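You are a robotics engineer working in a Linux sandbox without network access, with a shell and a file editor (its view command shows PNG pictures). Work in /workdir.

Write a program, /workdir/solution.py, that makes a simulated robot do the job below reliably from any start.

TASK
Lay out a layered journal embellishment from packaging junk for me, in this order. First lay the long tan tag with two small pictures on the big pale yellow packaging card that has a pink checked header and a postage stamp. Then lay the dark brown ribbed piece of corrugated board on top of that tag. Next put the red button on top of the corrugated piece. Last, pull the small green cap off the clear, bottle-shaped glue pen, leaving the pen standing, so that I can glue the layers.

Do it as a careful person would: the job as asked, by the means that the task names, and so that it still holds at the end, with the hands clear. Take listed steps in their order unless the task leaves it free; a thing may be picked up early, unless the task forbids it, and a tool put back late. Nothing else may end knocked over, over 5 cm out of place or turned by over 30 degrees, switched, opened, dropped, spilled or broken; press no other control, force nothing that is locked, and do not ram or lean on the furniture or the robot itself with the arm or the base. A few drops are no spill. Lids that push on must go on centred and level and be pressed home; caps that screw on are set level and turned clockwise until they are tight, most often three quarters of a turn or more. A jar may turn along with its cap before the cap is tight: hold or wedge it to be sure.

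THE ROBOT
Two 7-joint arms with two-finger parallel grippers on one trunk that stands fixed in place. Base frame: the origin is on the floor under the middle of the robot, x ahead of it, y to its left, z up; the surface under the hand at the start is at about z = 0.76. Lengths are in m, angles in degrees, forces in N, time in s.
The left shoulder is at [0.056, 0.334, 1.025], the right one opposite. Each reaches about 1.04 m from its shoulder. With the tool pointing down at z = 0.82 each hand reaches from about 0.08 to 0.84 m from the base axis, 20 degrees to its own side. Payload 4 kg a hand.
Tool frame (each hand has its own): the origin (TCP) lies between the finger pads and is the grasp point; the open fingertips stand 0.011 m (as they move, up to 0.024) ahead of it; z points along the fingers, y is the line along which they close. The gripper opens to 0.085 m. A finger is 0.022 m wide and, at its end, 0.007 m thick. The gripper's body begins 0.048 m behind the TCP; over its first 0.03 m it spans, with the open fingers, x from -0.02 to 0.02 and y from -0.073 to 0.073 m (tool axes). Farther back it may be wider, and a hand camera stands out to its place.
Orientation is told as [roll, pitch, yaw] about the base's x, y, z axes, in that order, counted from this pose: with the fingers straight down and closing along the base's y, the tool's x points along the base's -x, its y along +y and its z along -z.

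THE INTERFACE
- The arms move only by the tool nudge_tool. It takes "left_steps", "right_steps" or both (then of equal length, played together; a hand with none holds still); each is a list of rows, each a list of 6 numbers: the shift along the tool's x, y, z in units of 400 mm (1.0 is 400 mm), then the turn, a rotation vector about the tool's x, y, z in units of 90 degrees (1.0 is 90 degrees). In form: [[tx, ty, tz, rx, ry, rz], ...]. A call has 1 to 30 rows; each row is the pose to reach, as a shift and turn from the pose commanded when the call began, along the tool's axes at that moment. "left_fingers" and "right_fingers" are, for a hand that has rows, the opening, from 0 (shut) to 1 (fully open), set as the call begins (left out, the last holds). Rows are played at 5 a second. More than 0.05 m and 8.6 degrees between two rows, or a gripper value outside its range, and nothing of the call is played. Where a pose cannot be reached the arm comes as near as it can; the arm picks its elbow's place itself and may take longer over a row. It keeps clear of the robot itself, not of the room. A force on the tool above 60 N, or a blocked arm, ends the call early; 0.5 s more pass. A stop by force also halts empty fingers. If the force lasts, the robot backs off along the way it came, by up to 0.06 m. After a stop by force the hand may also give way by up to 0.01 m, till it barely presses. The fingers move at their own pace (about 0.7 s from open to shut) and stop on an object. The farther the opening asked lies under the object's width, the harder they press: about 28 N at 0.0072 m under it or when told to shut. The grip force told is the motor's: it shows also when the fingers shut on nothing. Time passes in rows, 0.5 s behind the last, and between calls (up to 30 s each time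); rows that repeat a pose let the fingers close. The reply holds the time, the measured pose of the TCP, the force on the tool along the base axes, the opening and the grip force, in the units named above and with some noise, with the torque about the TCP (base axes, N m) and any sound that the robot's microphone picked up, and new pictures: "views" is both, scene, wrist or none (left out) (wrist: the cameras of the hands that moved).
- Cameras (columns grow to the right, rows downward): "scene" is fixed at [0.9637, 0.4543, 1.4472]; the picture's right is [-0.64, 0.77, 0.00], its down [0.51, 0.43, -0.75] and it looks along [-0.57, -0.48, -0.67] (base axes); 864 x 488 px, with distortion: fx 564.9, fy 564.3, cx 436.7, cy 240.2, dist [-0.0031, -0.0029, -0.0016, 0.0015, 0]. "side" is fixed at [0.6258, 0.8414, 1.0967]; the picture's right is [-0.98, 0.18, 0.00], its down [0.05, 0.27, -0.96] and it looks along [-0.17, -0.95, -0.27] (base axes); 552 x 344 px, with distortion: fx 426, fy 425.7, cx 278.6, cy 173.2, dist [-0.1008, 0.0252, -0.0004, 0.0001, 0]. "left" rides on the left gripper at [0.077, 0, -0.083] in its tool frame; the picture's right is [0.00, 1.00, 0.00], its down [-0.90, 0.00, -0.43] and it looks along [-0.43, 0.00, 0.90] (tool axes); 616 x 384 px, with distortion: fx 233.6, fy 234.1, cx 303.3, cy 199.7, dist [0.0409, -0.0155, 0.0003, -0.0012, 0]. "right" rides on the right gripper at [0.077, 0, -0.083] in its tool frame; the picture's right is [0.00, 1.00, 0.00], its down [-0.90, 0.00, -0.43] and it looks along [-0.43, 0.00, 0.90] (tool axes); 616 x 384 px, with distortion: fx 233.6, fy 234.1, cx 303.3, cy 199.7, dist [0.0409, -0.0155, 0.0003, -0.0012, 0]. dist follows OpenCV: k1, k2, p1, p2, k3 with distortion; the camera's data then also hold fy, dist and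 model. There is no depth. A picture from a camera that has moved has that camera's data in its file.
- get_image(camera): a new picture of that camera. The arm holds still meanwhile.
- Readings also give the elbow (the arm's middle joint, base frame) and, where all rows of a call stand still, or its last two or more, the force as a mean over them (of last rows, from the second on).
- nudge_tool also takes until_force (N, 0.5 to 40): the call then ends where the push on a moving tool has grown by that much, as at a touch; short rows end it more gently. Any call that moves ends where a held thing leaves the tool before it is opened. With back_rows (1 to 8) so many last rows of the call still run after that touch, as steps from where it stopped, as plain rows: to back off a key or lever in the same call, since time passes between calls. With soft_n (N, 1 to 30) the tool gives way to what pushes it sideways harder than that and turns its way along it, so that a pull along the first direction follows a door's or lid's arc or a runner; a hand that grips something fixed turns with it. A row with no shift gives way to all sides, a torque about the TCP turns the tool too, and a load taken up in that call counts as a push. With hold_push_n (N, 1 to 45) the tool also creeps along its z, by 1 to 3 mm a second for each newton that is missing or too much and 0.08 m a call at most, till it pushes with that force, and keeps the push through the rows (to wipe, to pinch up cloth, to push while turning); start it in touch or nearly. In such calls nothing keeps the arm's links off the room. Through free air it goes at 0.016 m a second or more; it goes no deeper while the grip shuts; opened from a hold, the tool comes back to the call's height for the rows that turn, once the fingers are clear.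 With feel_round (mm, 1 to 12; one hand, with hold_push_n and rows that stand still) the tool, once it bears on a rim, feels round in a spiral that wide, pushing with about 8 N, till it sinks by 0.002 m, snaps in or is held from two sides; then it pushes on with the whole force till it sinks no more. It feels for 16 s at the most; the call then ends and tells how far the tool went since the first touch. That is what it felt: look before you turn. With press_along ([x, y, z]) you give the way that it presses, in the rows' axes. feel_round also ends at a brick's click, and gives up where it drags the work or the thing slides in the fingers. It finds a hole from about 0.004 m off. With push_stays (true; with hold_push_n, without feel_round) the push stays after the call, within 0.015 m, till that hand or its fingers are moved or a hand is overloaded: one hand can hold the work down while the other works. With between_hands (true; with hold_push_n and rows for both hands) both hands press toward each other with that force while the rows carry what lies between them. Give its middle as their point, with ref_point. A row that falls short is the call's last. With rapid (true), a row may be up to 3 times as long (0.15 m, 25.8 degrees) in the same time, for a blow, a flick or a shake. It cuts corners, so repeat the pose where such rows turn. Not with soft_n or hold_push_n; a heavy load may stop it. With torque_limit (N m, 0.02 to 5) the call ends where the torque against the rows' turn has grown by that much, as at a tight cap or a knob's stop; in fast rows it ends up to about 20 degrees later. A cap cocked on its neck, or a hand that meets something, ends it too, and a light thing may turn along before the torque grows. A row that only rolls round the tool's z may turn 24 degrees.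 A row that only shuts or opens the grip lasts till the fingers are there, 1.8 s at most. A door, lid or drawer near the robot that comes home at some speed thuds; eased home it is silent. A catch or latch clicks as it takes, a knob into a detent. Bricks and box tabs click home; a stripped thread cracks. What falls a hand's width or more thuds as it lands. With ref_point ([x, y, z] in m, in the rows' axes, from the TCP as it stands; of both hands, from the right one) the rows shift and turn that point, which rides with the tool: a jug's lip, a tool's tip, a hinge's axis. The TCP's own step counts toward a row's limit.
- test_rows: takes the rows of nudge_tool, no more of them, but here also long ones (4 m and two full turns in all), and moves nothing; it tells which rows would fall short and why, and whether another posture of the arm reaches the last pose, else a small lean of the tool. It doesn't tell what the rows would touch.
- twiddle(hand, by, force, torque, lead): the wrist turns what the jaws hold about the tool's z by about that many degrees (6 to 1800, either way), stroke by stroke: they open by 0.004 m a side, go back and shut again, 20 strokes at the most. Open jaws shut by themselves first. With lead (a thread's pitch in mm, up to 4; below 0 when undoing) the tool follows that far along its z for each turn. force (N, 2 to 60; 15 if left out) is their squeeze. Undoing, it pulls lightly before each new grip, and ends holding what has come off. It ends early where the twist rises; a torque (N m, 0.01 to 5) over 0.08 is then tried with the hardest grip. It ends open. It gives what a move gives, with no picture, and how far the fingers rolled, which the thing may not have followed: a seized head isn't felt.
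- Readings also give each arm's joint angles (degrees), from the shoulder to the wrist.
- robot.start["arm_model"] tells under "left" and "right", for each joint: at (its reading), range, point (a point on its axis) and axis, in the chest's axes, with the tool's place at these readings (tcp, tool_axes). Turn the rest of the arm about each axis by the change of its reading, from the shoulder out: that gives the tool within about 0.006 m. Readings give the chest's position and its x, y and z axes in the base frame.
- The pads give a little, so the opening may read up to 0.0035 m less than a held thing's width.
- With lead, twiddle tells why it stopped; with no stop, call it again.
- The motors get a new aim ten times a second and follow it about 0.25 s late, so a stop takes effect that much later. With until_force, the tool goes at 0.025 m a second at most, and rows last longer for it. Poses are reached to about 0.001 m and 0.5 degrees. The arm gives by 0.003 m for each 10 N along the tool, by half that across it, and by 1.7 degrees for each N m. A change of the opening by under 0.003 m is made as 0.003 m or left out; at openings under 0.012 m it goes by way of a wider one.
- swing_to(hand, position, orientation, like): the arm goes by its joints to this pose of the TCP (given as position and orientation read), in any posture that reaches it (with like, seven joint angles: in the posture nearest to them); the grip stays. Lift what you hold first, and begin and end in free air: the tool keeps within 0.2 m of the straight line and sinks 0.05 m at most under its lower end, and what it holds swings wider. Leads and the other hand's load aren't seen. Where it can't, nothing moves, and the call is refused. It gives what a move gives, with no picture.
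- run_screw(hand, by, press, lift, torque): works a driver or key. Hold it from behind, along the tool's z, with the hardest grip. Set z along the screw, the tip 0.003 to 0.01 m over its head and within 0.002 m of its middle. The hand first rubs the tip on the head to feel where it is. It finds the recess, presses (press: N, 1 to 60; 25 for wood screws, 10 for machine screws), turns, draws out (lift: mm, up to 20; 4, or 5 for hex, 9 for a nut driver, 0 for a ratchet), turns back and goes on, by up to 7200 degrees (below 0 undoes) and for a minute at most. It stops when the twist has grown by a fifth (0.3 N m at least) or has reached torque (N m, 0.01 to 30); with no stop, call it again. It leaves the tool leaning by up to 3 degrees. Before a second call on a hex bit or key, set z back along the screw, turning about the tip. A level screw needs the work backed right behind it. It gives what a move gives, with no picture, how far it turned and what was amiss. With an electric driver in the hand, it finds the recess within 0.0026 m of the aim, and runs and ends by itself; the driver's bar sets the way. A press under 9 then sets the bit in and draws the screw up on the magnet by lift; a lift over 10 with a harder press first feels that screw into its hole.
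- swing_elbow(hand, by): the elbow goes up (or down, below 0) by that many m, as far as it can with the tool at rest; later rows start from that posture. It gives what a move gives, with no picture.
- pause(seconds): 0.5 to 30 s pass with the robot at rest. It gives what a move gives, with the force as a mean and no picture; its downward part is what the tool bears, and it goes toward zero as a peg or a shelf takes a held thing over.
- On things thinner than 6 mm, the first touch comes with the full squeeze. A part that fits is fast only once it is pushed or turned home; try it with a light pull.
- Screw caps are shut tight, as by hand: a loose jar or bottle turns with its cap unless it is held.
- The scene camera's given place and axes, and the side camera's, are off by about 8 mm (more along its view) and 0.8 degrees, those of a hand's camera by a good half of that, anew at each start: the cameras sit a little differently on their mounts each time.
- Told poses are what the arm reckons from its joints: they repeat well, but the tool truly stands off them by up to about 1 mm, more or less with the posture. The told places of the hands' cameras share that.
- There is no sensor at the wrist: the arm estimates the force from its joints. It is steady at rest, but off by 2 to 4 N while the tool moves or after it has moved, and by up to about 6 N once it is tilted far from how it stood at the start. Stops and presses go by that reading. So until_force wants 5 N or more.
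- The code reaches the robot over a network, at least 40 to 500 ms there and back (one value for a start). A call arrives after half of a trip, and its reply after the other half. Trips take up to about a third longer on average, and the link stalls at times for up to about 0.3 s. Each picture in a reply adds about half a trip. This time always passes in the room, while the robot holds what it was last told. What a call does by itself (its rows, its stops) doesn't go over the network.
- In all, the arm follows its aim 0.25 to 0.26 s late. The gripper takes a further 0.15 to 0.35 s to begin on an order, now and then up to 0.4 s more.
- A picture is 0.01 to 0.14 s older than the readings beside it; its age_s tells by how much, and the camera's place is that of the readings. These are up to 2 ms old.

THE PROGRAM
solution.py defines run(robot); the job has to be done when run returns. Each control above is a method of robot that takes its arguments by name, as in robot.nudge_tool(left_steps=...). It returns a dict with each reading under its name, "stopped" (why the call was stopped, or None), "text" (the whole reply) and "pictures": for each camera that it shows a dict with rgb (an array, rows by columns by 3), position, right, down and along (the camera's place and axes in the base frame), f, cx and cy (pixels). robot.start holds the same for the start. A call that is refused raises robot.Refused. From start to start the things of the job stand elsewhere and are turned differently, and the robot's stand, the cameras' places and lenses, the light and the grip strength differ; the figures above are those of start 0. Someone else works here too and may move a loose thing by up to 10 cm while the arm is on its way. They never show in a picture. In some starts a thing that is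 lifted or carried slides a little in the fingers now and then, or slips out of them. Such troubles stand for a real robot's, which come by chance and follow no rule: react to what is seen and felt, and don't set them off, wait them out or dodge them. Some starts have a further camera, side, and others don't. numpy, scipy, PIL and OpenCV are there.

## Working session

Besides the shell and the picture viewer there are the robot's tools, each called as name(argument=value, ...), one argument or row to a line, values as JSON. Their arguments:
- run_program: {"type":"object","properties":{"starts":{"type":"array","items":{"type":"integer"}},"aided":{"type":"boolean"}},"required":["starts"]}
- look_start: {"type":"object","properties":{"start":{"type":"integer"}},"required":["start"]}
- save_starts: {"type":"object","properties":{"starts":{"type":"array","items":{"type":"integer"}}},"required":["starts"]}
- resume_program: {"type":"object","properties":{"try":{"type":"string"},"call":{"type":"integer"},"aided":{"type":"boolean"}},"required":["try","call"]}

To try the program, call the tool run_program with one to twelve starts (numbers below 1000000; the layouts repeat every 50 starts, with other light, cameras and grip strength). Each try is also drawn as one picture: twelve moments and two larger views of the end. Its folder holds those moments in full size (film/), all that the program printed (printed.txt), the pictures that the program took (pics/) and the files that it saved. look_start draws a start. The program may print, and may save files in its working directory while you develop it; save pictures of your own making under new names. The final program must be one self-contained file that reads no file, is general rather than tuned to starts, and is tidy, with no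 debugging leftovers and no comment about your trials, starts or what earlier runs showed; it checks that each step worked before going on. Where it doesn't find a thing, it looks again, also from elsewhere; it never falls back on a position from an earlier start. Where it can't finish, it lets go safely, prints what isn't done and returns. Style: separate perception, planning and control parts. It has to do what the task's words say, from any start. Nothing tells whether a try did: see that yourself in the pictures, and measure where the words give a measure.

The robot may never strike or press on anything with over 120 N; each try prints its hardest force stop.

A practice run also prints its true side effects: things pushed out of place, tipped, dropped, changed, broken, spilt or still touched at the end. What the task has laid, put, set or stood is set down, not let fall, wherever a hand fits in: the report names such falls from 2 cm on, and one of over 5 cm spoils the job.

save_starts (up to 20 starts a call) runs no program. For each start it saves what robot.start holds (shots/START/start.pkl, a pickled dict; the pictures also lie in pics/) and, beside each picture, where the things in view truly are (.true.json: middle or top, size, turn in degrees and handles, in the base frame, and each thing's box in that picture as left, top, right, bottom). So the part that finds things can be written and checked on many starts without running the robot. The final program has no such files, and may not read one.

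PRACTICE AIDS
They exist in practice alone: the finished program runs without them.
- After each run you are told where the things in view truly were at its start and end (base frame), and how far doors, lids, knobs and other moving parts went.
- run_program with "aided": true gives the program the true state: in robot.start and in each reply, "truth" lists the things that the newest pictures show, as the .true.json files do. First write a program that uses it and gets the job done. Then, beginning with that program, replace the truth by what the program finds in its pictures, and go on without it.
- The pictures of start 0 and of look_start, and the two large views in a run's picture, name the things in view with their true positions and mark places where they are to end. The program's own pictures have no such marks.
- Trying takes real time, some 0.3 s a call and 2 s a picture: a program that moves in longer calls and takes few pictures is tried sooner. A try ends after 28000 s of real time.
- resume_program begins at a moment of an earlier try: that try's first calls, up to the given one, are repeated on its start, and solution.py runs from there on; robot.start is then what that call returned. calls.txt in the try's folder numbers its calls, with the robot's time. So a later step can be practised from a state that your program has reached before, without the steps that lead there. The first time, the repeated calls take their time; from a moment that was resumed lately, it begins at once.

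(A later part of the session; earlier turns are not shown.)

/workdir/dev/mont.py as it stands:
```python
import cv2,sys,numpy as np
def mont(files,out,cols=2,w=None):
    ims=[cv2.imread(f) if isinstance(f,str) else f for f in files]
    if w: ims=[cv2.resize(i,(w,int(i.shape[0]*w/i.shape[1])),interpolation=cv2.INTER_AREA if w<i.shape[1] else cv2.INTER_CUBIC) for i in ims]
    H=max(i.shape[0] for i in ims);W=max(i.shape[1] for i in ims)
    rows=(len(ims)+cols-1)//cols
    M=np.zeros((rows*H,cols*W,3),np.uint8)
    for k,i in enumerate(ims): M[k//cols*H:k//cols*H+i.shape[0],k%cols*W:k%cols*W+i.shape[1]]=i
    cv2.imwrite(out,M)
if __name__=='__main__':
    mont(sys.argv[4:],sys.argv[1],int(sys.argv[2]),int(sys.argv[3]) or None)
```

View /tmp/a.png

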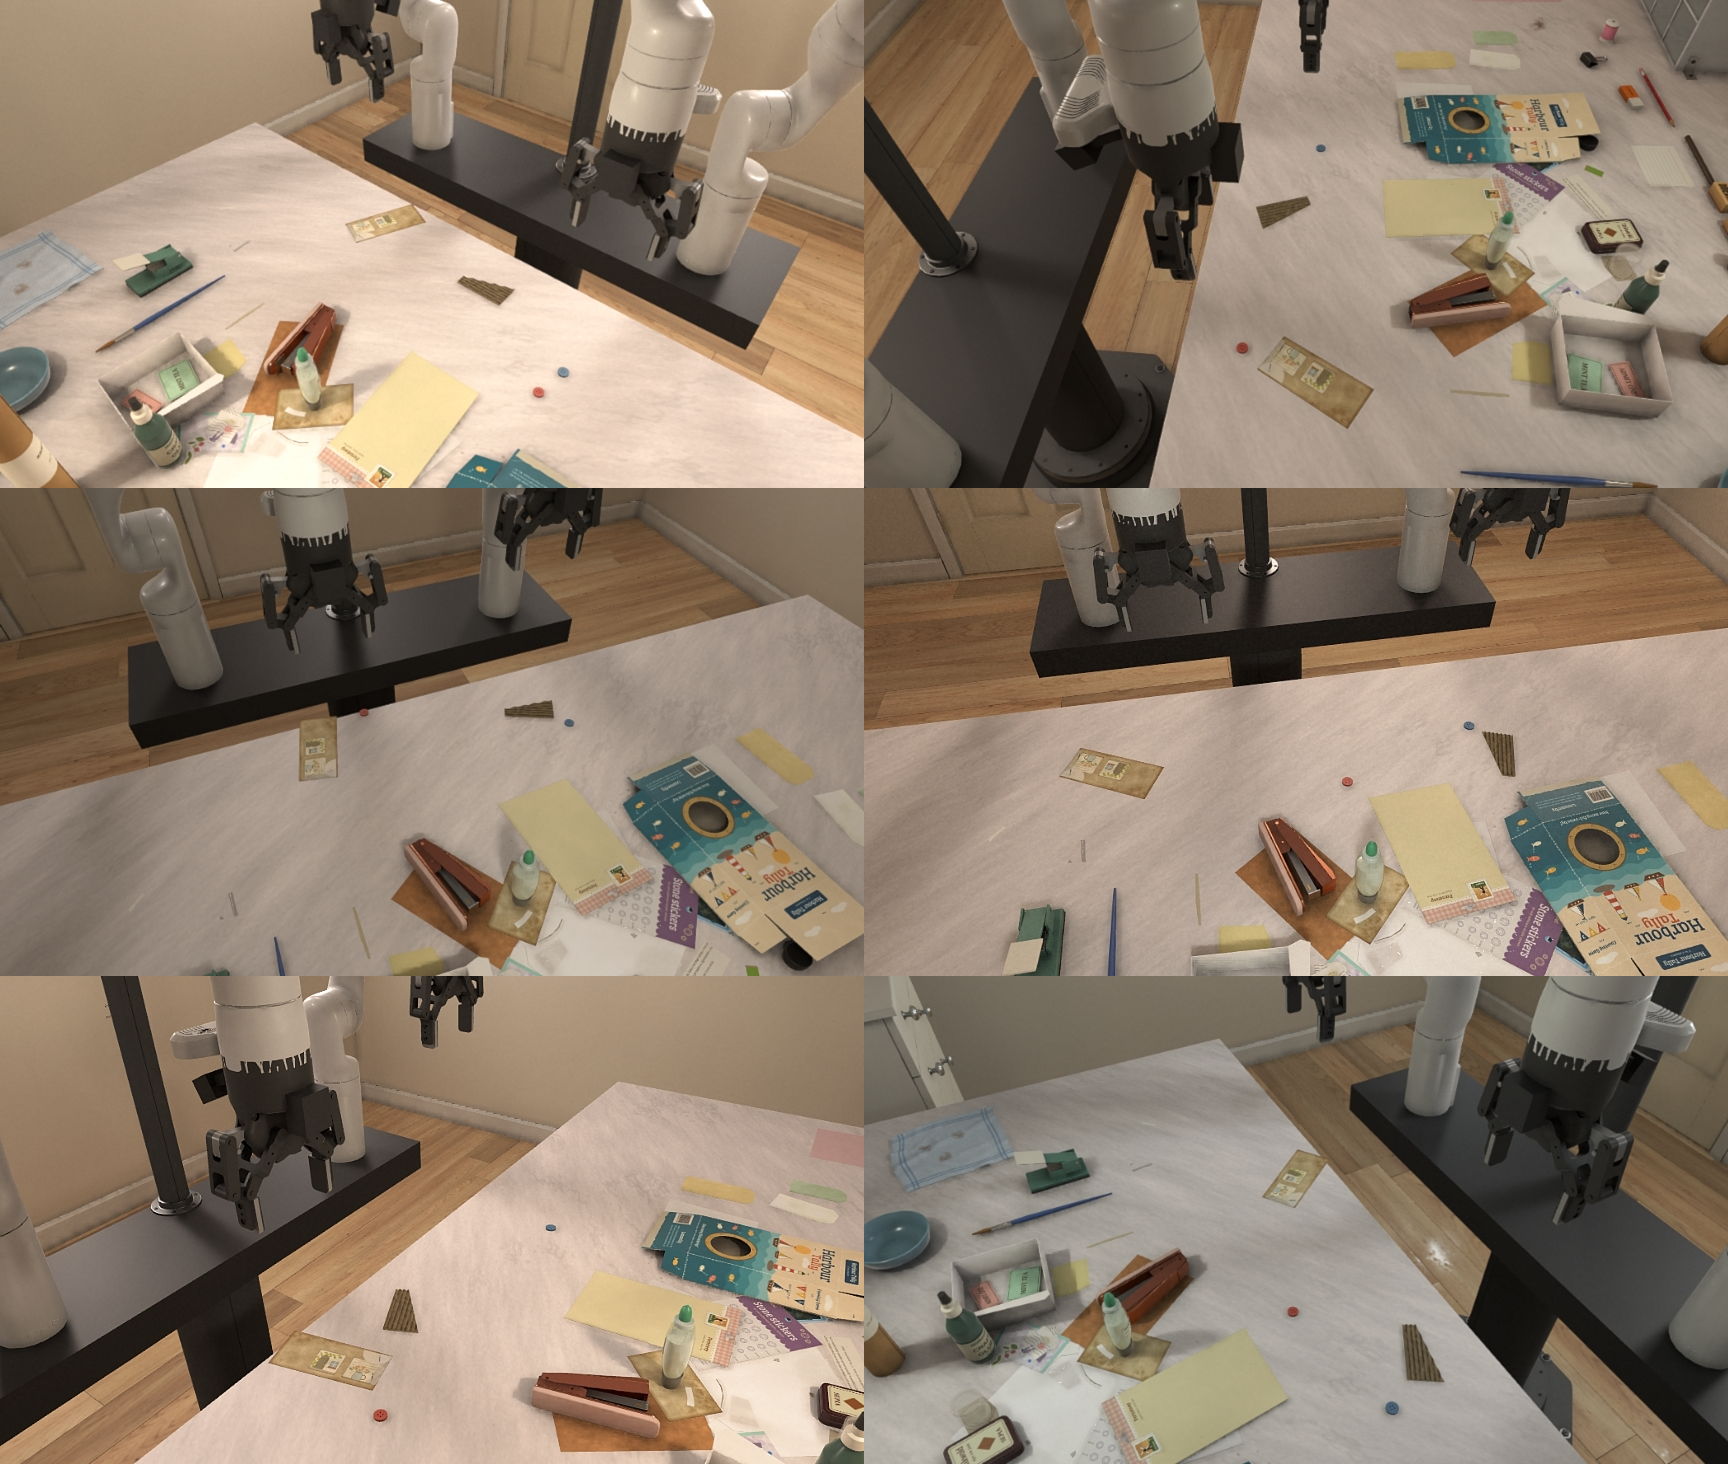

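View /tmp/b.png

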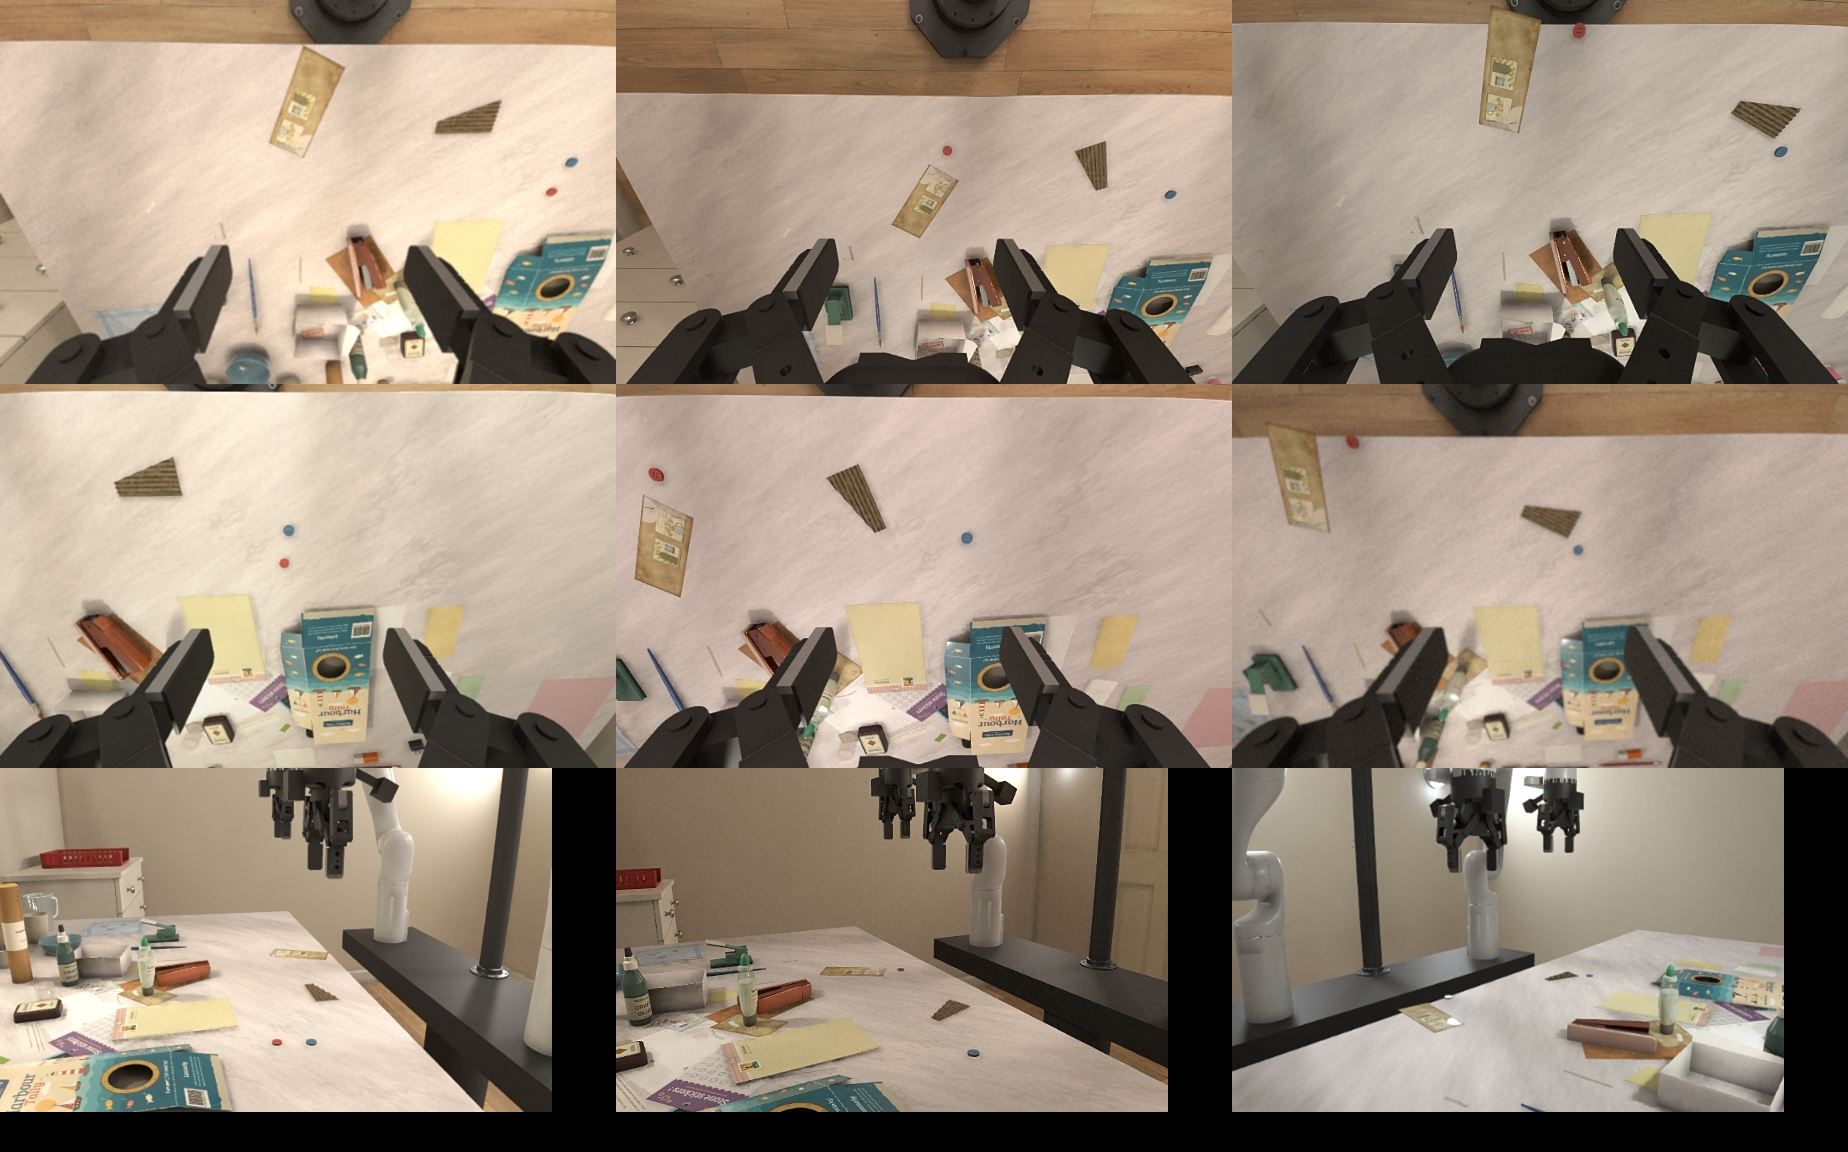

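```bash
cd /workdir; cat > dev/base.py <<'E'
import numpy as np, cv2, pickle, time
from scipy.spatial.transform import Rotation as Rot
np.set_printoptions(precision=4,suppress=True,linewidth=160)
DOWN=np.diag([-1.,1.,-1.])
def rpy(r,p,y): return Rot.from_euler('xyz',[r,p,y],degrees=True).as_matrix()@DOWN
def to_rpy(R): return Rot.from_matrix(R@DOWN).as_euler('xyz',degrees=True)
def rot(axis,deg): a=np.asarray(axis,float); return Rot.from_rotvec(a/np.linalg.norm(a)*np.radians(deg)).as_matrix()
class Rig:
    def __init__(s,robot): s.robot=robot; s.r=robot.start; s.n=0
    def pose(s,h): return np.array(s.r[h+'_position']),rpy(*s.r[h+'_orientation'])
    def rows(s,h,p,R,step=0.04,turn=7.5):
        p0,R0=s.pose(h); d=R0.T@(np.asarray(p)-p0); w=Rot.from_matrix(R0.T@R).as_rotvec(degrees=True)
        n=int(max(1,np.ceil(np.linalg.norm(d)/step),np.ceil(np.linalg.norm(w)/turn)))
        return [list(np.r_[d*k/n/0.4,w*k/n/90]) for k in range(1,n+1)]
    def go(s,h,p,R=None,f=None,step=0.04,hold=0,**kw):
        if R is None: R=s.pose(h)[1]
        while True:
            rows=s.rows(h,p,R,step); rows+=[rows[-1]]*hold
            a={h+'_steps':rows[:30]}
            if f is not None: a[h+'_fingers']=float(np.clip(f/0.085,0,1))
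            s.r=s.robot.nudge_tool(**a,**kw)
            if len(rows)<=30 or s.r['stopped']: break
        s.show(h); return s.r
    def grip(s,h,f,n=4):
        s.r=s.robot.nudge_tool(**{h+'_steps':[[0]*6]*n,h+'_fingers':float(np.clip(f/0.085,0,1))}); s.show(h)
    def show(s,h):
        r=s.r; print('t%.1f'%r['time_s'],h,r[h+'_position'],r[h+'_orientation'],'F',r[h+'_wrist_force'],'w',r[h+'_grip_width'],r[h+'_gripper_force'],r['stopped'] or '')
    def pic(s,c):
        r=s.robot.get_image(camera=c); s.last=r; return r['pictures'][c]
def thing(r,name):
    t=r['truth']
    if isinstance(t,dict) and 'things' in t: t=t['things']
    for x in t:
        if x['name']==name: return x
TAG,CARD,RIB,BUT,PEN,CAP='finished kraft tag','cream hang card with a checked header','piece of inked corrugated board','red button','glue pen','cap of the glue pen'
E
cat > dev/e1.py <<'E'
def run(robot):
    g=Rig(robot)
    print(type(robot.start['truth']), str(robot.start['truth'])[:600])
    print([m for m in dir(robot) if not m.startswith('_')])
    # close view of tag
    g.go('right',[0.383,-0.174,0.83],rpy(0,0,-24)); g.pic('right'); print(g.last['text']); print(g.last.keys())
    g.go('right',[0.383,-0.174,0.785],rpy(0,0,-24)); g.pic('right')
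    g.go('right',[0.383,-0.174,0.83],rpy(0,0,-24))
    g.go('right',[0.45,-0.35,0.83],rpy(0,0,0))
    for w in [0.085,0.075,0.065,0.05,0.035,0.02,0.012,0.0]:
        g.go('right',[0.45,-0.35,0.795],rpy(0,0,0),f=w,hold=4)
        g.pic('right')
        r=g.go('right',[0.45,-0.35,0.76],rpy(0,0,0),step=0.002,until_force=5)
        if w==0.085: print(r['text'])
        g.r=robot.pause(seconds=0.5); g.show('right')
    g.go('right',[0.45,-0.35,0.95],rpy(0,0,0),f=0.085)
    g.go('left',[0.406,0.082,0.83],rpy(0,0,-67)); g.pic('left')
    g.go('left',[0.406,0.082,0.79],rpy(0,0,-67)); g.pic('left')
    g.go('left',[0.518,0.261,0.80],rpy(0,0,0)); g.pic('left')
    g.go('left',[0.6,0.145,0.9],rpy(0,0,0)); g.pic('left')
    g.go('left',[0.66,0.1,0.9],rpy(0,-45,-40)); g.pic('left')
    r=robot.test_rows(left_steps=g.rows('left',[0.836,0.032,0.87],rpy(0,0,0))); print(r)
    r=robot.test_rows(left_steps=g.rows('left',[0.836,0.032,0.87],rpy(0,-45,-20))); print(r['text'])
    g.pic('scene'); g.pic('side')
E
cat dev/base.py dev/e1.py > solution.py
```

```text
(no output)
```

run_program(
  starts=[0],
  aided=true,
)

```text
start 0: the program ran to its end; ended at 75 s after 53 calls; force stops 0; side effects: none; picture: runs/003_start0/film.png
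truly, at the start (base frame, m): finished kraft tag middle [0.383, -0.174, 0.761], turned -24.0 degrees; cream hang card with a checked header middle [0.677, 0.145, 0.762], turned -85.0 degrees; piece of inked corrugated board middle [0.406, 0.082, 0.761], turned -157.0 degrees; red button middle [0.518, 0.261, 0.761], turned 160.0 degrees; glue pen middle [0.736, 0.032, 0.818], turned -116.0 degrees; blue button middle [0.465, 0.27, 0.761], turned -90.0 degrees; barcode flap of the game carton middle [0.639, 0.352, 0.772], turned to -0.0 degrees (shut -5.0, open 150.0); blue side tab of the game carton middle [0.667, 0.269, 0.772], turned to -0.0 degrees (shut -5.0, open 150.0); strip of white gauze middle [0.595, -0.28, 0.761], its own corners [[0.573, -0.21, 0.761], [0.581, -0.355, 0.76], [0.617, -0.353, 0.76], [0.607, -0.206, 0.762]], 96% lying open; long white offcut middle [0.674, 0.436, 0.76], turned -89.0 degrees; plain white card middle [0.703, 0.157, 0.76], turned -97.0 degrees; rose-gold stapler middle [0.679, -0.061, 0.774], turned 13.0 degrees; staple magazine middle [0.677, -0.05, 0.774], turned to -0.0 degrees (shut 0.0, open 4.0); strip of peeled liner middle [0.7, -0.18, 0.76], turned -90.0 degrees; stapler arm middle [0.68, -0.028, 0.774], turned to -0.0 degrees (shut 0.0, open 7.0); cap of the glue pen middle [0.735, 0.031, 0.871], turned -116.0 degrees
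truly, at the end (base frame, m): finished kraft tag middle [0.383, -0.174, 0.761], turned -24.0 degrees; cream hang card with a checked header middle [0.677, 0.145, 0.762], turned -85.0 degrees; piece of inked corrugated board middle [0.406, 0.082, 0.761], turned -157.0 degrees; red button middle [0.518, 0.261, 0.761], turned 160.0 degrees; glue pen middle [0.736, 0.032, 0.818], turned -116.0 degrees; cap of the glue pen middle [0.735, 0.031, 0.871], turned -116.0 degrees; plain white card middle [0.703, 0.157, 0.76], turned -97.0 degrees; aged tan card middle [0.739, 0.035, 0.761], turned -135.0 degrees; stapler arm middle [0.68, -0.028, 0.774], turned to -0.0 degrees (shut 0.0, open 7.0); windmill postage stamp middle [0.753, 0.177, 0.763], turned -86.0 degrees; strip of tape backing middle [0.762, 0.023, 0.762], its own corners [[0.753, 0.035, 0.763], [0.763, 0.008, 0.762], [0.771, 0.01, 0.762], [0.759, 0.038, 0.763]], 100% lying open; plum-headed sticker card sealed in its sleeve middle [0.774, 0.177, 0.761], turned -132.0 degrees; staple magazine middle [0.677, -0.05, 0.774], turned to -0.0 degrees (shut 0.0, open 4.0); thin torn strip middle [0.792, 0.051, 0.76], its own corners [[0.779, 0.07, 0.76], [0.796, 0.027, 0.76], [0.799, 0.027, 0.76], [0.797, 0.053, 0.76]], 100% lying open; brown kraft card middle [0.71, -0.039, 0.76], turned -56.0 degrees; rose-gold stapler middle [0.679, -0.061, 0.774], turned 13.0 degrees
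truly, parts that move: barcode flap of the game carton turns from -5 (shut) to 150 (open) degrees: -0 at the start, -0 to -0 on the way, -0 at the end; blue side tab of the game carton turns from -5 (shut) to 150 (open) degrees: -0 at the start, -0 to -0 on the way, -0 at the end; staple magazine turns from 0 (shut) to 4 (open) degrees: -0 at the start, -0 to -0 on the way, -0 at the end; stapler arm turns from 0 (shut) to 7 (open) degrees: -0 at the start, -0 to -0 on the way, -0 at the end; punch lever turns from 0 (shut) to 22 (open) degrees: -0 at the start, -0 to -0 on the way, -0 at the end
e of inked corrugated board', 'centre': [0.406, 0.082, 0.761], 'size': [0.049, 0.099, 0.004], 'yaw': -157.0, 'tilt': 1, 'foot_top_z': [0.758, 0.764]}, {'name': 'red button', 'centre': [0.518, 0.261, 0.761], 'size': [0.016, 0.016, 0.003], 'yaw': 160.0, 'tilt': 0, 'foot_top_z': [0.76, 0.763]}, {'name': 'glue pen', 'centre': [0.736, 0.032, 0.818], 'size': [0.036, 0.029, 0.114], 'yaw': -116.0, 'tilt': 1, 'foot_top_z': [0.761, 0.875]}, {'name': 'cap of the glue pen', 'centre': [0.735, 0.031, 0.871], 'size': [0.014, 0.014, 0.019], 'yaw': -116.0, 'tilt': 1, 'foot_top_z': [0.862, 0.881]}, {'name': 'plain white card', 'centre': [0.703, 0.157, 0.76], 'size': [0.124, 0.122, 0.0], 'yaw': -97.0, 'tilt': 0, 'foot_top_z': [0.76, 0.761]}, {'name': 'aged tan card', 'centre': [0.739, 0.035, 0.761], 'size': [0.067, 0.108, 0.0], 'yaw': -135.0, 'tilt': 1, 'foot_top_z': [0.76, 0.762]}, {'name': 'stapler arm', 'centre': [0.68, -0.028, 0.774], 'moves': 'turns', 'axis': [0.0, 0.0, -1.0], 'pivot': [0.621, -0.065, 0.774], 'now': -0.0, 'shut_open': [0.0, 7.0]}, {'name': 'windmill postage stamp', 'centre': [0.753, 0.177, 0.763], 'size': [0.03, 0.03, 0.0], 'yaw': -86.0, 'tilt': 1, 'foot_top_z': [0.763, 0.764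]}, {'name': 'strip of tape backing', 'centre': [0.762, 0.023, 0.762], 'corners': [[0.771, 0.01, 0.762], [0.759, 0.038, 0.763], [0.753, 0.035, 0.763], [0.763, 0.008, 0.762]], 'top_z': 0.763, 'own_corners': [[0.753, 0.035, 0.763], [0.763, 0.008, 0.762], [0.771, 0.01, 0.762], [0.759, 0.038, 0.763]], 'lies_open': 1.0}, {'name': 'plum-headed sticker card sealed in its sleeve', 'centre': [0.774, 0.177, 0.761], 'size': [0.181, 0.114, 0.001], 'yaw': -132.0, 'tilt': 0, 'foot_top_z': [0.76, 0.762]}, {'name': 'staple magazine', 'centre': [0.677, -0.05, 0.774], 'moves': 'turns', 'axis': [0.0, 0.0, -1.0], 'pivot': [0.621, -0.065, 0.774], 'now': -0.0, 'shut_open': [0.0, 4.0]}, {'name': 'thin torn strip', 'centre': [0.792, 0.051, 0.76], 'corners': [[0.799, 0.027, 0.76], [0.783, 0.074, 0.76], [0.779, 0.07, 0.76], [0.796, 0.027, 0.76]], 'top_z': 0.76, 'own_corners': [[0.779, 0.07, 0.76], [0.796, 0.027, 0.76], [0.799, 0.027, 0.76], [0.797, 0.053, 0.76]], 'lies_open': 1.0}, {'name': 'brown kraft card', 'centre': [0.71, -0.039, 0.76], 'size': [0.105, 0.172, 0.0], 'yaw': -56.0, 'tilt': 0, 'foot_top_z': [0.76, 0.76]}, {'name': 'rose-gold stapler', 'centre': [0.679, -0.061, 0.774], 'size': [0.14, 0.028, 0.029], 'yaw': 13.0, 'tilt': 90, 'foot_top_z': [0.76, 0.788]}], 'pictures': {}}
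every row is in reach
```

```bash
cd /workdir; R=runs/003_start0; ls $R $R/pics $R/film; cut -c1-330 $R/printed.txt; head -20 $R/calls.txt | cut -c1-200
```

```text
runs/003_start0:
calls.txt
film
film.png
pics
printed.txt
solution.py

runs/003_start0/film:
00_0s.png
01_5s.png
02_13s.png
03_26s.png
04_33s.png
05_39s.png
06_45s.png
07_51s.png
08_57s.png
09_69s.png
10_74s.png
11_75s.png

runs/003_start0/pics:
000_left.json
000_left.png
000_right.json
000_right.png
000_scene.json
000_scene.png
000_side.json
000_side.png
002_right.json
002_right.png
004_right.json
004_right.png
009_right.json
009_right.png
014_right.json
014_right.png
019_right.json
019_right.png
024_right.json
024_right.png
029_right.json
029_right.png
034_right.json
034_right.png
039_right.json
039_right.png
044_right.json
044_right.png
051_left.json
051_left.png
053_left.json
053_left.png
055_left.json
055_left.png
058_left.json
058_left.png
060_left.json
060_left.png
063_scene.json
063_scene.png
064_side.json
064_side.png
<class 'list'> [{'name': 'finished kraft tag', 'centre': [0.383, -0.174, 0.761], 'size': [0.152, 0.065, 0.003], 'yaw': -24.0, 'tilt': 0, 'foot_top_z': [0.76, 0.763]}, {'name': 'cream hang card with a checked header', 'centre': [0.677, 0.145, 0.762], 'size': [0.125, 0.209, 0.0], 'yaw': -85.0, 'tilt': 1, 'foot_top_z': [0.76, 0.764
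['Refused', 'start']
t2.0 right [0.3826, -0.1733, 0.8302] [-0.1, 0.0, -24.0] F [-0.1, 0.1, -0.4] w 0.0853 0.1 
taken
dict_keys(['stopped', 'text', 'taken', 'truth', 'pictures'])
t3.8 right [0.3834, -0.1739, 0.7846] [0.1, 0.1, -24.0] F [1.0, 0.3, -0.6] w 0.0853 0.1 
t5.5 right [0.3827, -0.1749, 0.8303] [0.2, -0.1, -24.0] F [-1.3, 0.3, 0.4] w 0.0853 0.2 
t7.2 right [0.4499, -0.3495, 0.8304] [0.0, 0.0, 0.0] F [-1.7, 0.5, -0.1] w 0.0853 0.0 
t9.0 right [0.4496, -0.3499, 0.7954] [-0.1, 0.0, -0.1] F [0.4, -0.4, 0.6] w 0.0853 0.0 
t13.2 right [0.45, -0.3501, 0.7707] [-0.1, 0.0, -0.1] F [-0.4, -1.6, 2.4] w 0.0853 0.0 stopped in row 15 (right hand): the force on the tool changed by as much as was asked; the commanded pose now lies on the row's line, as far along as the tool got
time_s: 13.2
left_position: [0.46, 0.2898, 1.0364]
left_orientation: [0.0, -0.1, 0.0]
left_wrist_force: [1.5, -0.2, 0.9]
left_torque: [0.06, 0.16, -0.01]
left_grip_width: 0.0853
left_gripper_force: 0.3
left_joint angles: [-41.3, 30.2, -73.8, 91.0, 29.3, 81.1, 144.8]
left_elbow: [0.209, 0.474, 1.3909]
right_position: [0.45, -0.3501, 0.7707]
right_orientation: [-0.1, 0.0, -0.1]
right_wrist_force: [-0.4, -1.6, 2.4]
right_torque: [0.14, 0.08, 0.12]
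right_grip_width: 0.0853
right_gripper_force: 0.0
right_joint angles: [-24.8, 41.6, -31.3, 116.2, 39.3, 33.0, 145.8]
right_elbow: [0.3079, -0.4519, 1.342]
right joints allow a turn about the tool's z of: [360.0, -60.0]
chest position: [0.0, 0.0, 1.0246]
chest axes: [[1.0, 0.0, 0.0], [0.0, 1.0, 0.0], [0.0, 0.0, 1.0]]
stopped in row 15 (right hand): the force on the tool changed by as much as was asked; the commanded pose now lies on the row's line, as far along as the tool got
t14.5 right [0.4501, -0.35, 0.7708] [-0.1, 0.0, 0.0] F [-0.6, -1.4, 2.0] w 0.0853 0.0 
t16.3 right [0.4504, -0.3504, 0.7951] [-0.1, 0.0, 0.0] F [0.4, -0.9, -0.1] w 0.0752 0.1 
t20.0 right [0.4498, -0.3494, 0.7747] [0.0, 0.0, -0.1] F [-0.9, -0.2, 1.5] w 0.0752 0.2 stopped in row 12 (right hand): the force on the tool changed by as much as was asked; the commanded pose now lies on the row's line, as far along as the tool got
t21.3 right [0.4498, -0.3494, 0.7748] [-0.1, 0.0, 0.0] F [-1.2, 0.0, 1.2] w 0.0752 0.2 
t23.0 right [0.4499, -0.3505, 0.7942] [0.3, 0.2, 0.0] F [-0.6, 0.0, 1.1] w 0.0653 0.1 
t26.5 right [0.4506, -0.3509, 0.7774] [0.0, 0.1, 0.0] F [-1.9, 0.3, 2.5] w 0.0655 0.0 stopped in row 11 (right hand): the force on the tool changed by as much as was asked; the commanded pose now lies on the row's line, as far along as the tool got
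t27.7 right [0.4507, -0.3509, 0.7774] [0.0, 0.1, 0.0] F [-1.9, 0.1, 2.4] w 0.0655 0.6 
t29.6 right [0.4498, -0.3491, 0.7949] [0.0, 0.1, 0.0] F [-0.7, 0.0, 0.9] w 0.0505 0.0 
t32.8 right [0.4498, -0.3498, 0.7809] [0.0, 0.1, 0.0] F [-0.4, -0.8, 1.5] w 0.0505 0.2 stopped in row 9 (right hand): the force on the tool changed by as much as was asked; the commanded pose now lies on the row's line, as far along as the tool got
t34.1 right [0.4499, -0.3498, 0.781] [0.0, 0.1, 0.0] F [-0.4, -0.7, 1.1] w 0.0505 0.0 
t36.0 right [0.4495, -0.3503, 0.7947] [0.0, 0.1, 0.0] F [0.3, -0.4, -0.6] w 0.0355 0.0 
t38.8 right [0.4501, -0.35, 0.7828] [0.0, 0.1, 0.0] F [-0.6, 0.0, 1.0] w 0.0355 0.0 stopped in row 8 (right hand): the force on the tool changed by as much as was asked; the commanded pose now lies on the row's line, as far along as the tool got
t40.1 right [0.4502, -0.3501, 0.7828] [0.0, 0.1, 0.0] F [-0.5, -0.2, 0.5] w 0.0355 0.1 
t41.9 right [0.45, -0.3499, 0.7953] [0.4, -0.3, 0.0] F [-0.2, -0.2, -0.3] w 0.0205 0.0 
t44.6 right [0.4493, -0.35, 0.784] [-0.1, -0.2, 0.0] F [-0.6, 0.2, 1.2] w 0.0205 0.1 stopped in row 8 (right hand): the force on the tool changed by as much as was asked; the commanded pose now lies on the row's line, as far along as the tool got
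t46.1 right [0.4493, -0.35, 0.7841] [-0.1, -0.2, 0.0] F [-0.7, 0.4, 0.7] w 0.0205 0.0 
t47.9 right [0.4501, -0.3496, 0.795] [-0.1, -0.2, 0.0] F [-0.5, -0.1, -0.4] w 0.0115 0.0 
t50.7 right [0.4501, -0.3496, 0.7843] [-0.1, -0.2, 0.0] F [-0.9, -0.1, 1.7] w 0.0115 0.1 stopped in row 8 (right hand): the force on the tool changed by as much as was asked; the commanded pose now lies on the row's line, as far along as the tool got
t52.1 right [0.4503, -0.3497, 0.7843] [-0.1, -0.2, 0.0] F [-0.9, -0.1, 1.2] w 0.0115 0.0 
t53.8 right [0.4497, -0.3499, 0.7948] [0.3, 0.1, 0.0] F [-0.3, -1.0, 0.0] w 0.0 22.7 
t56.5 right [0.4506, -0.3505, 0.7839] [0.3, 0.1, 0.0] F [-0.9, 0.3, 1.2] w 0.0 22.5 stopped in row 8 (right hand): the force on the tool changed by as much as was asked; the commanded pose now lies on the row's line, as far along as the tool got
t57.8 right [0.4505, -0.3505, 0.7839] [0.3, 0.1, 0.0] F [-1.0, 0.3, 1.0] w 0.0 22.6 
t59.7 right [0.4493, -0.3487, 0.9499] [-0.2, -0.1, 0.0] F [-1.1, -0.8, 0.5] w 0.0853 0.1 
t62.5 left [0.4057, 0.0817, 0.8301] [-0.2, 0.2, -67.0] F [1.4, 0.9, 1.0] w 0.0853 0.0 
t64.1 left [0.4063, 0.0823, 0.79] [0.3, 0.0, -66.7] F [1.3, -1.1, 0.5] w 0.0853 0.0 
t67.1 left [0.5181, 0.2603, 0.7994] [-0.3, 0.0, -0.1] F [0.6, 0.0, 1.3] w 0.0853 0.2 
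t69.3 left [0.5998, 0.1443, 0.8994] [-0.1, 0.1, -0.3] F [2.4, 0.8, 0.5] w 0.0853 0.1 
t72.6 left [0.6605, 0.1003, 0.9] [0.2, -45.0, -39.9] F [1.0, 0.6, -1.5] w 0.0853 0.1 
{'stopped': None, 'text': 'left hand would fall short: row 6, 7, 8 (row 6: the arm is stretched; short by 0.005 m and 1.0 degrees; no clear posture reaches the last pose from here)', 'left hand would fall short': 'row 6, 7, 8 (row 6: the arm is stretched; short by 0.005 m and 1.0 degrees; no clear posture reaches the last pose f
every row is in reach
1 2.0 s nudge_tool
2 2.3 s get_image
3 3.8 s nudge_tool
4 4.1 s get_image
5 5.5 s nudge_tool
6 7.2 s nudge_tool
7 9.0 s nudge_tool
8 9.3 s get_image
9 13.2 s nudge_tool
10 14.5 s pause
11 16.3 s nudge_tool
12 16.6 s get_image
13 20.0 s nudge_tool
14 21.3 s pause
15 23.0 s nudge_tool
16 23.3 s get_image
17 26.5 s nudge_tool
18 27.7 s pause
19 29.6 s nudge_tool
20 29.9 s get_image
```

```bash
cd /workdir; R=runs/003_start0/pics; python3 dev/mont.py /tmp/a.png 2 900 $R/002_right.png $R/004_right.png $R/051_left.png $R/055_left.png $R/058_left.png $R/060_left.png
```

```text
(no output)
```

View /tmp/a.png

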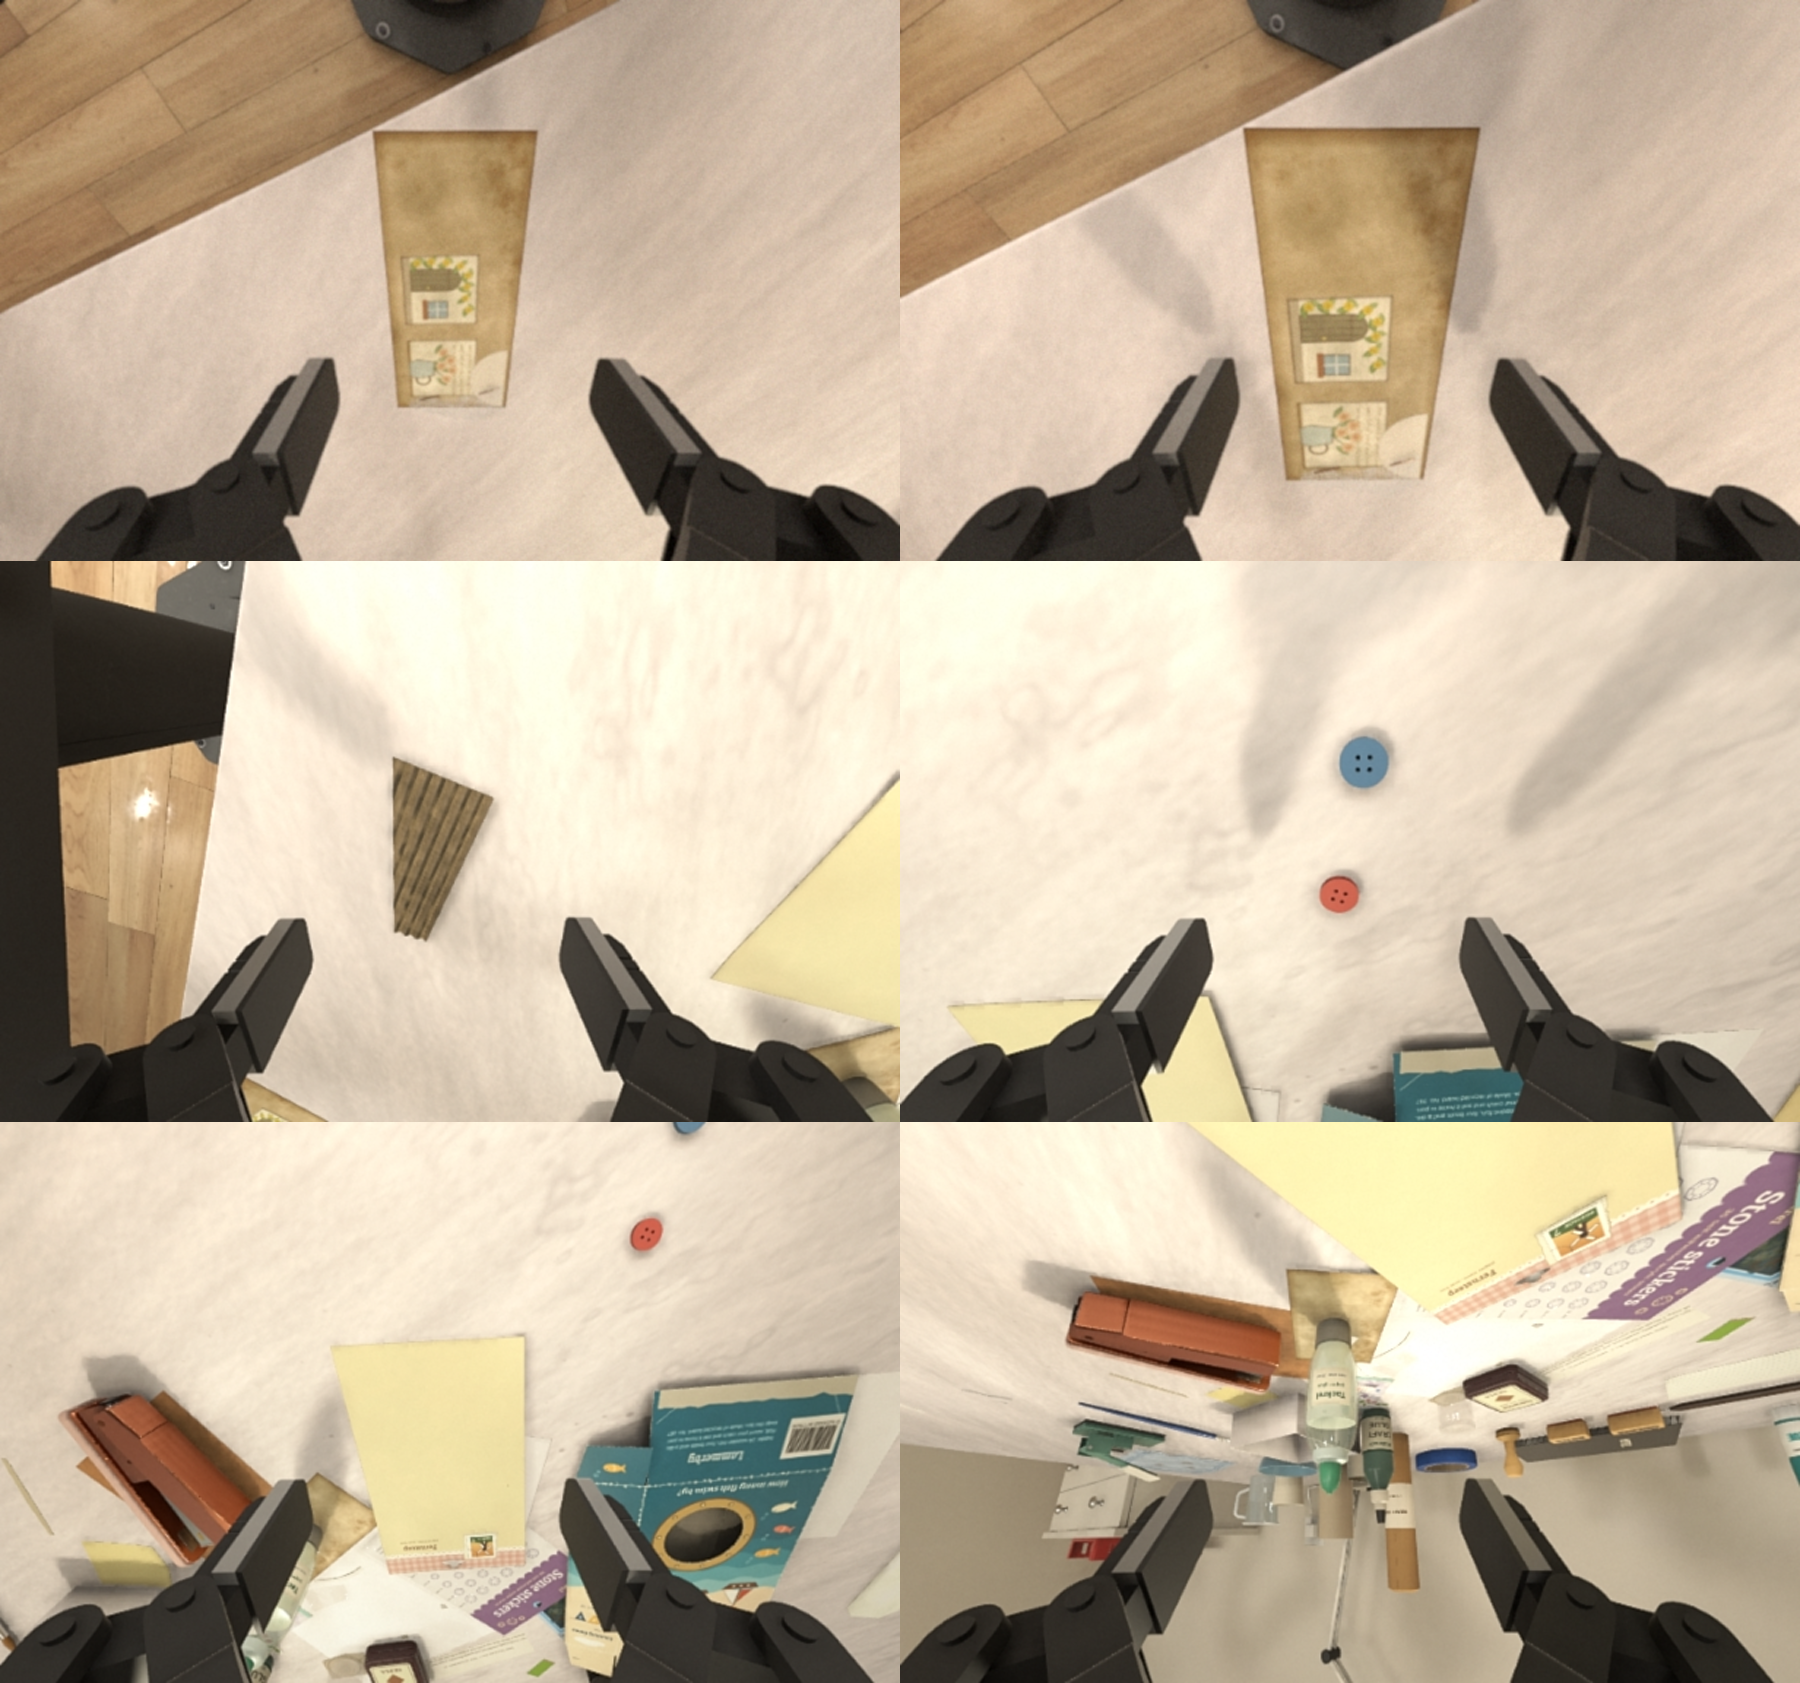

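```bash
cd /workdir; cat >> dev/base.py <<'E'
def ext(w): return float(np.interp(w,[0,0.0115,0.0205,0.0355,0.0505,0.0655,0.0752,0.0853],[0.0240,0.0243,0.0240,0.0229,0.0209,0.0175,0.0146,0.0108]))
def tell(g,*names):
    t=g.last['truth']
    for n in names:
        for x in t:
            if x['name']==n: print('   ',{k:v for k,v in x.items() if k not in('box',)})
E
cat > dev/e2.py <<'E'
def pick(g,h,xy,yaw,w0,w,wc,name):
    R=rpy(0,0,yaw)
    g.go(h,[*xy,0.83],R,f=w0)
    g.go(h,[*xy,0.76+ext(w0)+0.008],R,hold=1)
    g.go(h,[*xy,0.76],R,step=0.002,until_force=5)
    z=g.pose(h)[0][2]-ext(w0)
    g.go(h,[*xy,z+ext(w)+0.0005],R,hold=2)
    g.pic(h)
    g.grip(h,wc,6)
    g.pic(h); tell(g,name)
    g.go(h,[*xy,0.83],R,step=0.01)
    g.pic(h); tell(g,name); g.pic('side')
def put(g,h,xy,R,w,w1,name,top):
    g.go(h,[*xy,0.83],R)
    g.pic(h); tell(g,name)
    g.go(h,[*xy,top+ext(w)+0.008],R,hold=1)
    g.go(h,[*xy,0.76],R,step=0.002,until_force=5)
    g.pic(h); tell(g,name)
    g.grip(h,w1,5)
    g.go(h,[*xy,0.85],R,step=0.02)
    g.pic(h); tell(g,name)
def run(robot):
    g=Rig(robot)
    pick(g,'right',[0.383,-0.174],-24,0.078,0.065,0.060,TAG)
    put(g,'right',[0.64,0.142],rpy(0,0,5),0.065,0.075,TAG,0.762)
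    g.go('right',[0.4,-0.25,0.95],rpy(0,0,0))
    pick(g,'left',[0.406,0.082],-80,0.06,0.037,0.028,RIB)
    put(g,'left',[0.64,0.142],rpy(0,0,5),0.037,0.05,RIB,0.765)
    pick(g,'left',[0.518,0.261],0,0.035,0.016,0.009,BUT)
    put(g,'left',[0.64,0.142],rpy(0,0,5),0.016,0.024,BUT,0.769)
    g.pic('side')
E
cat dev/base.py dev/e2.py > solution.py
```

```text
(no output)
```

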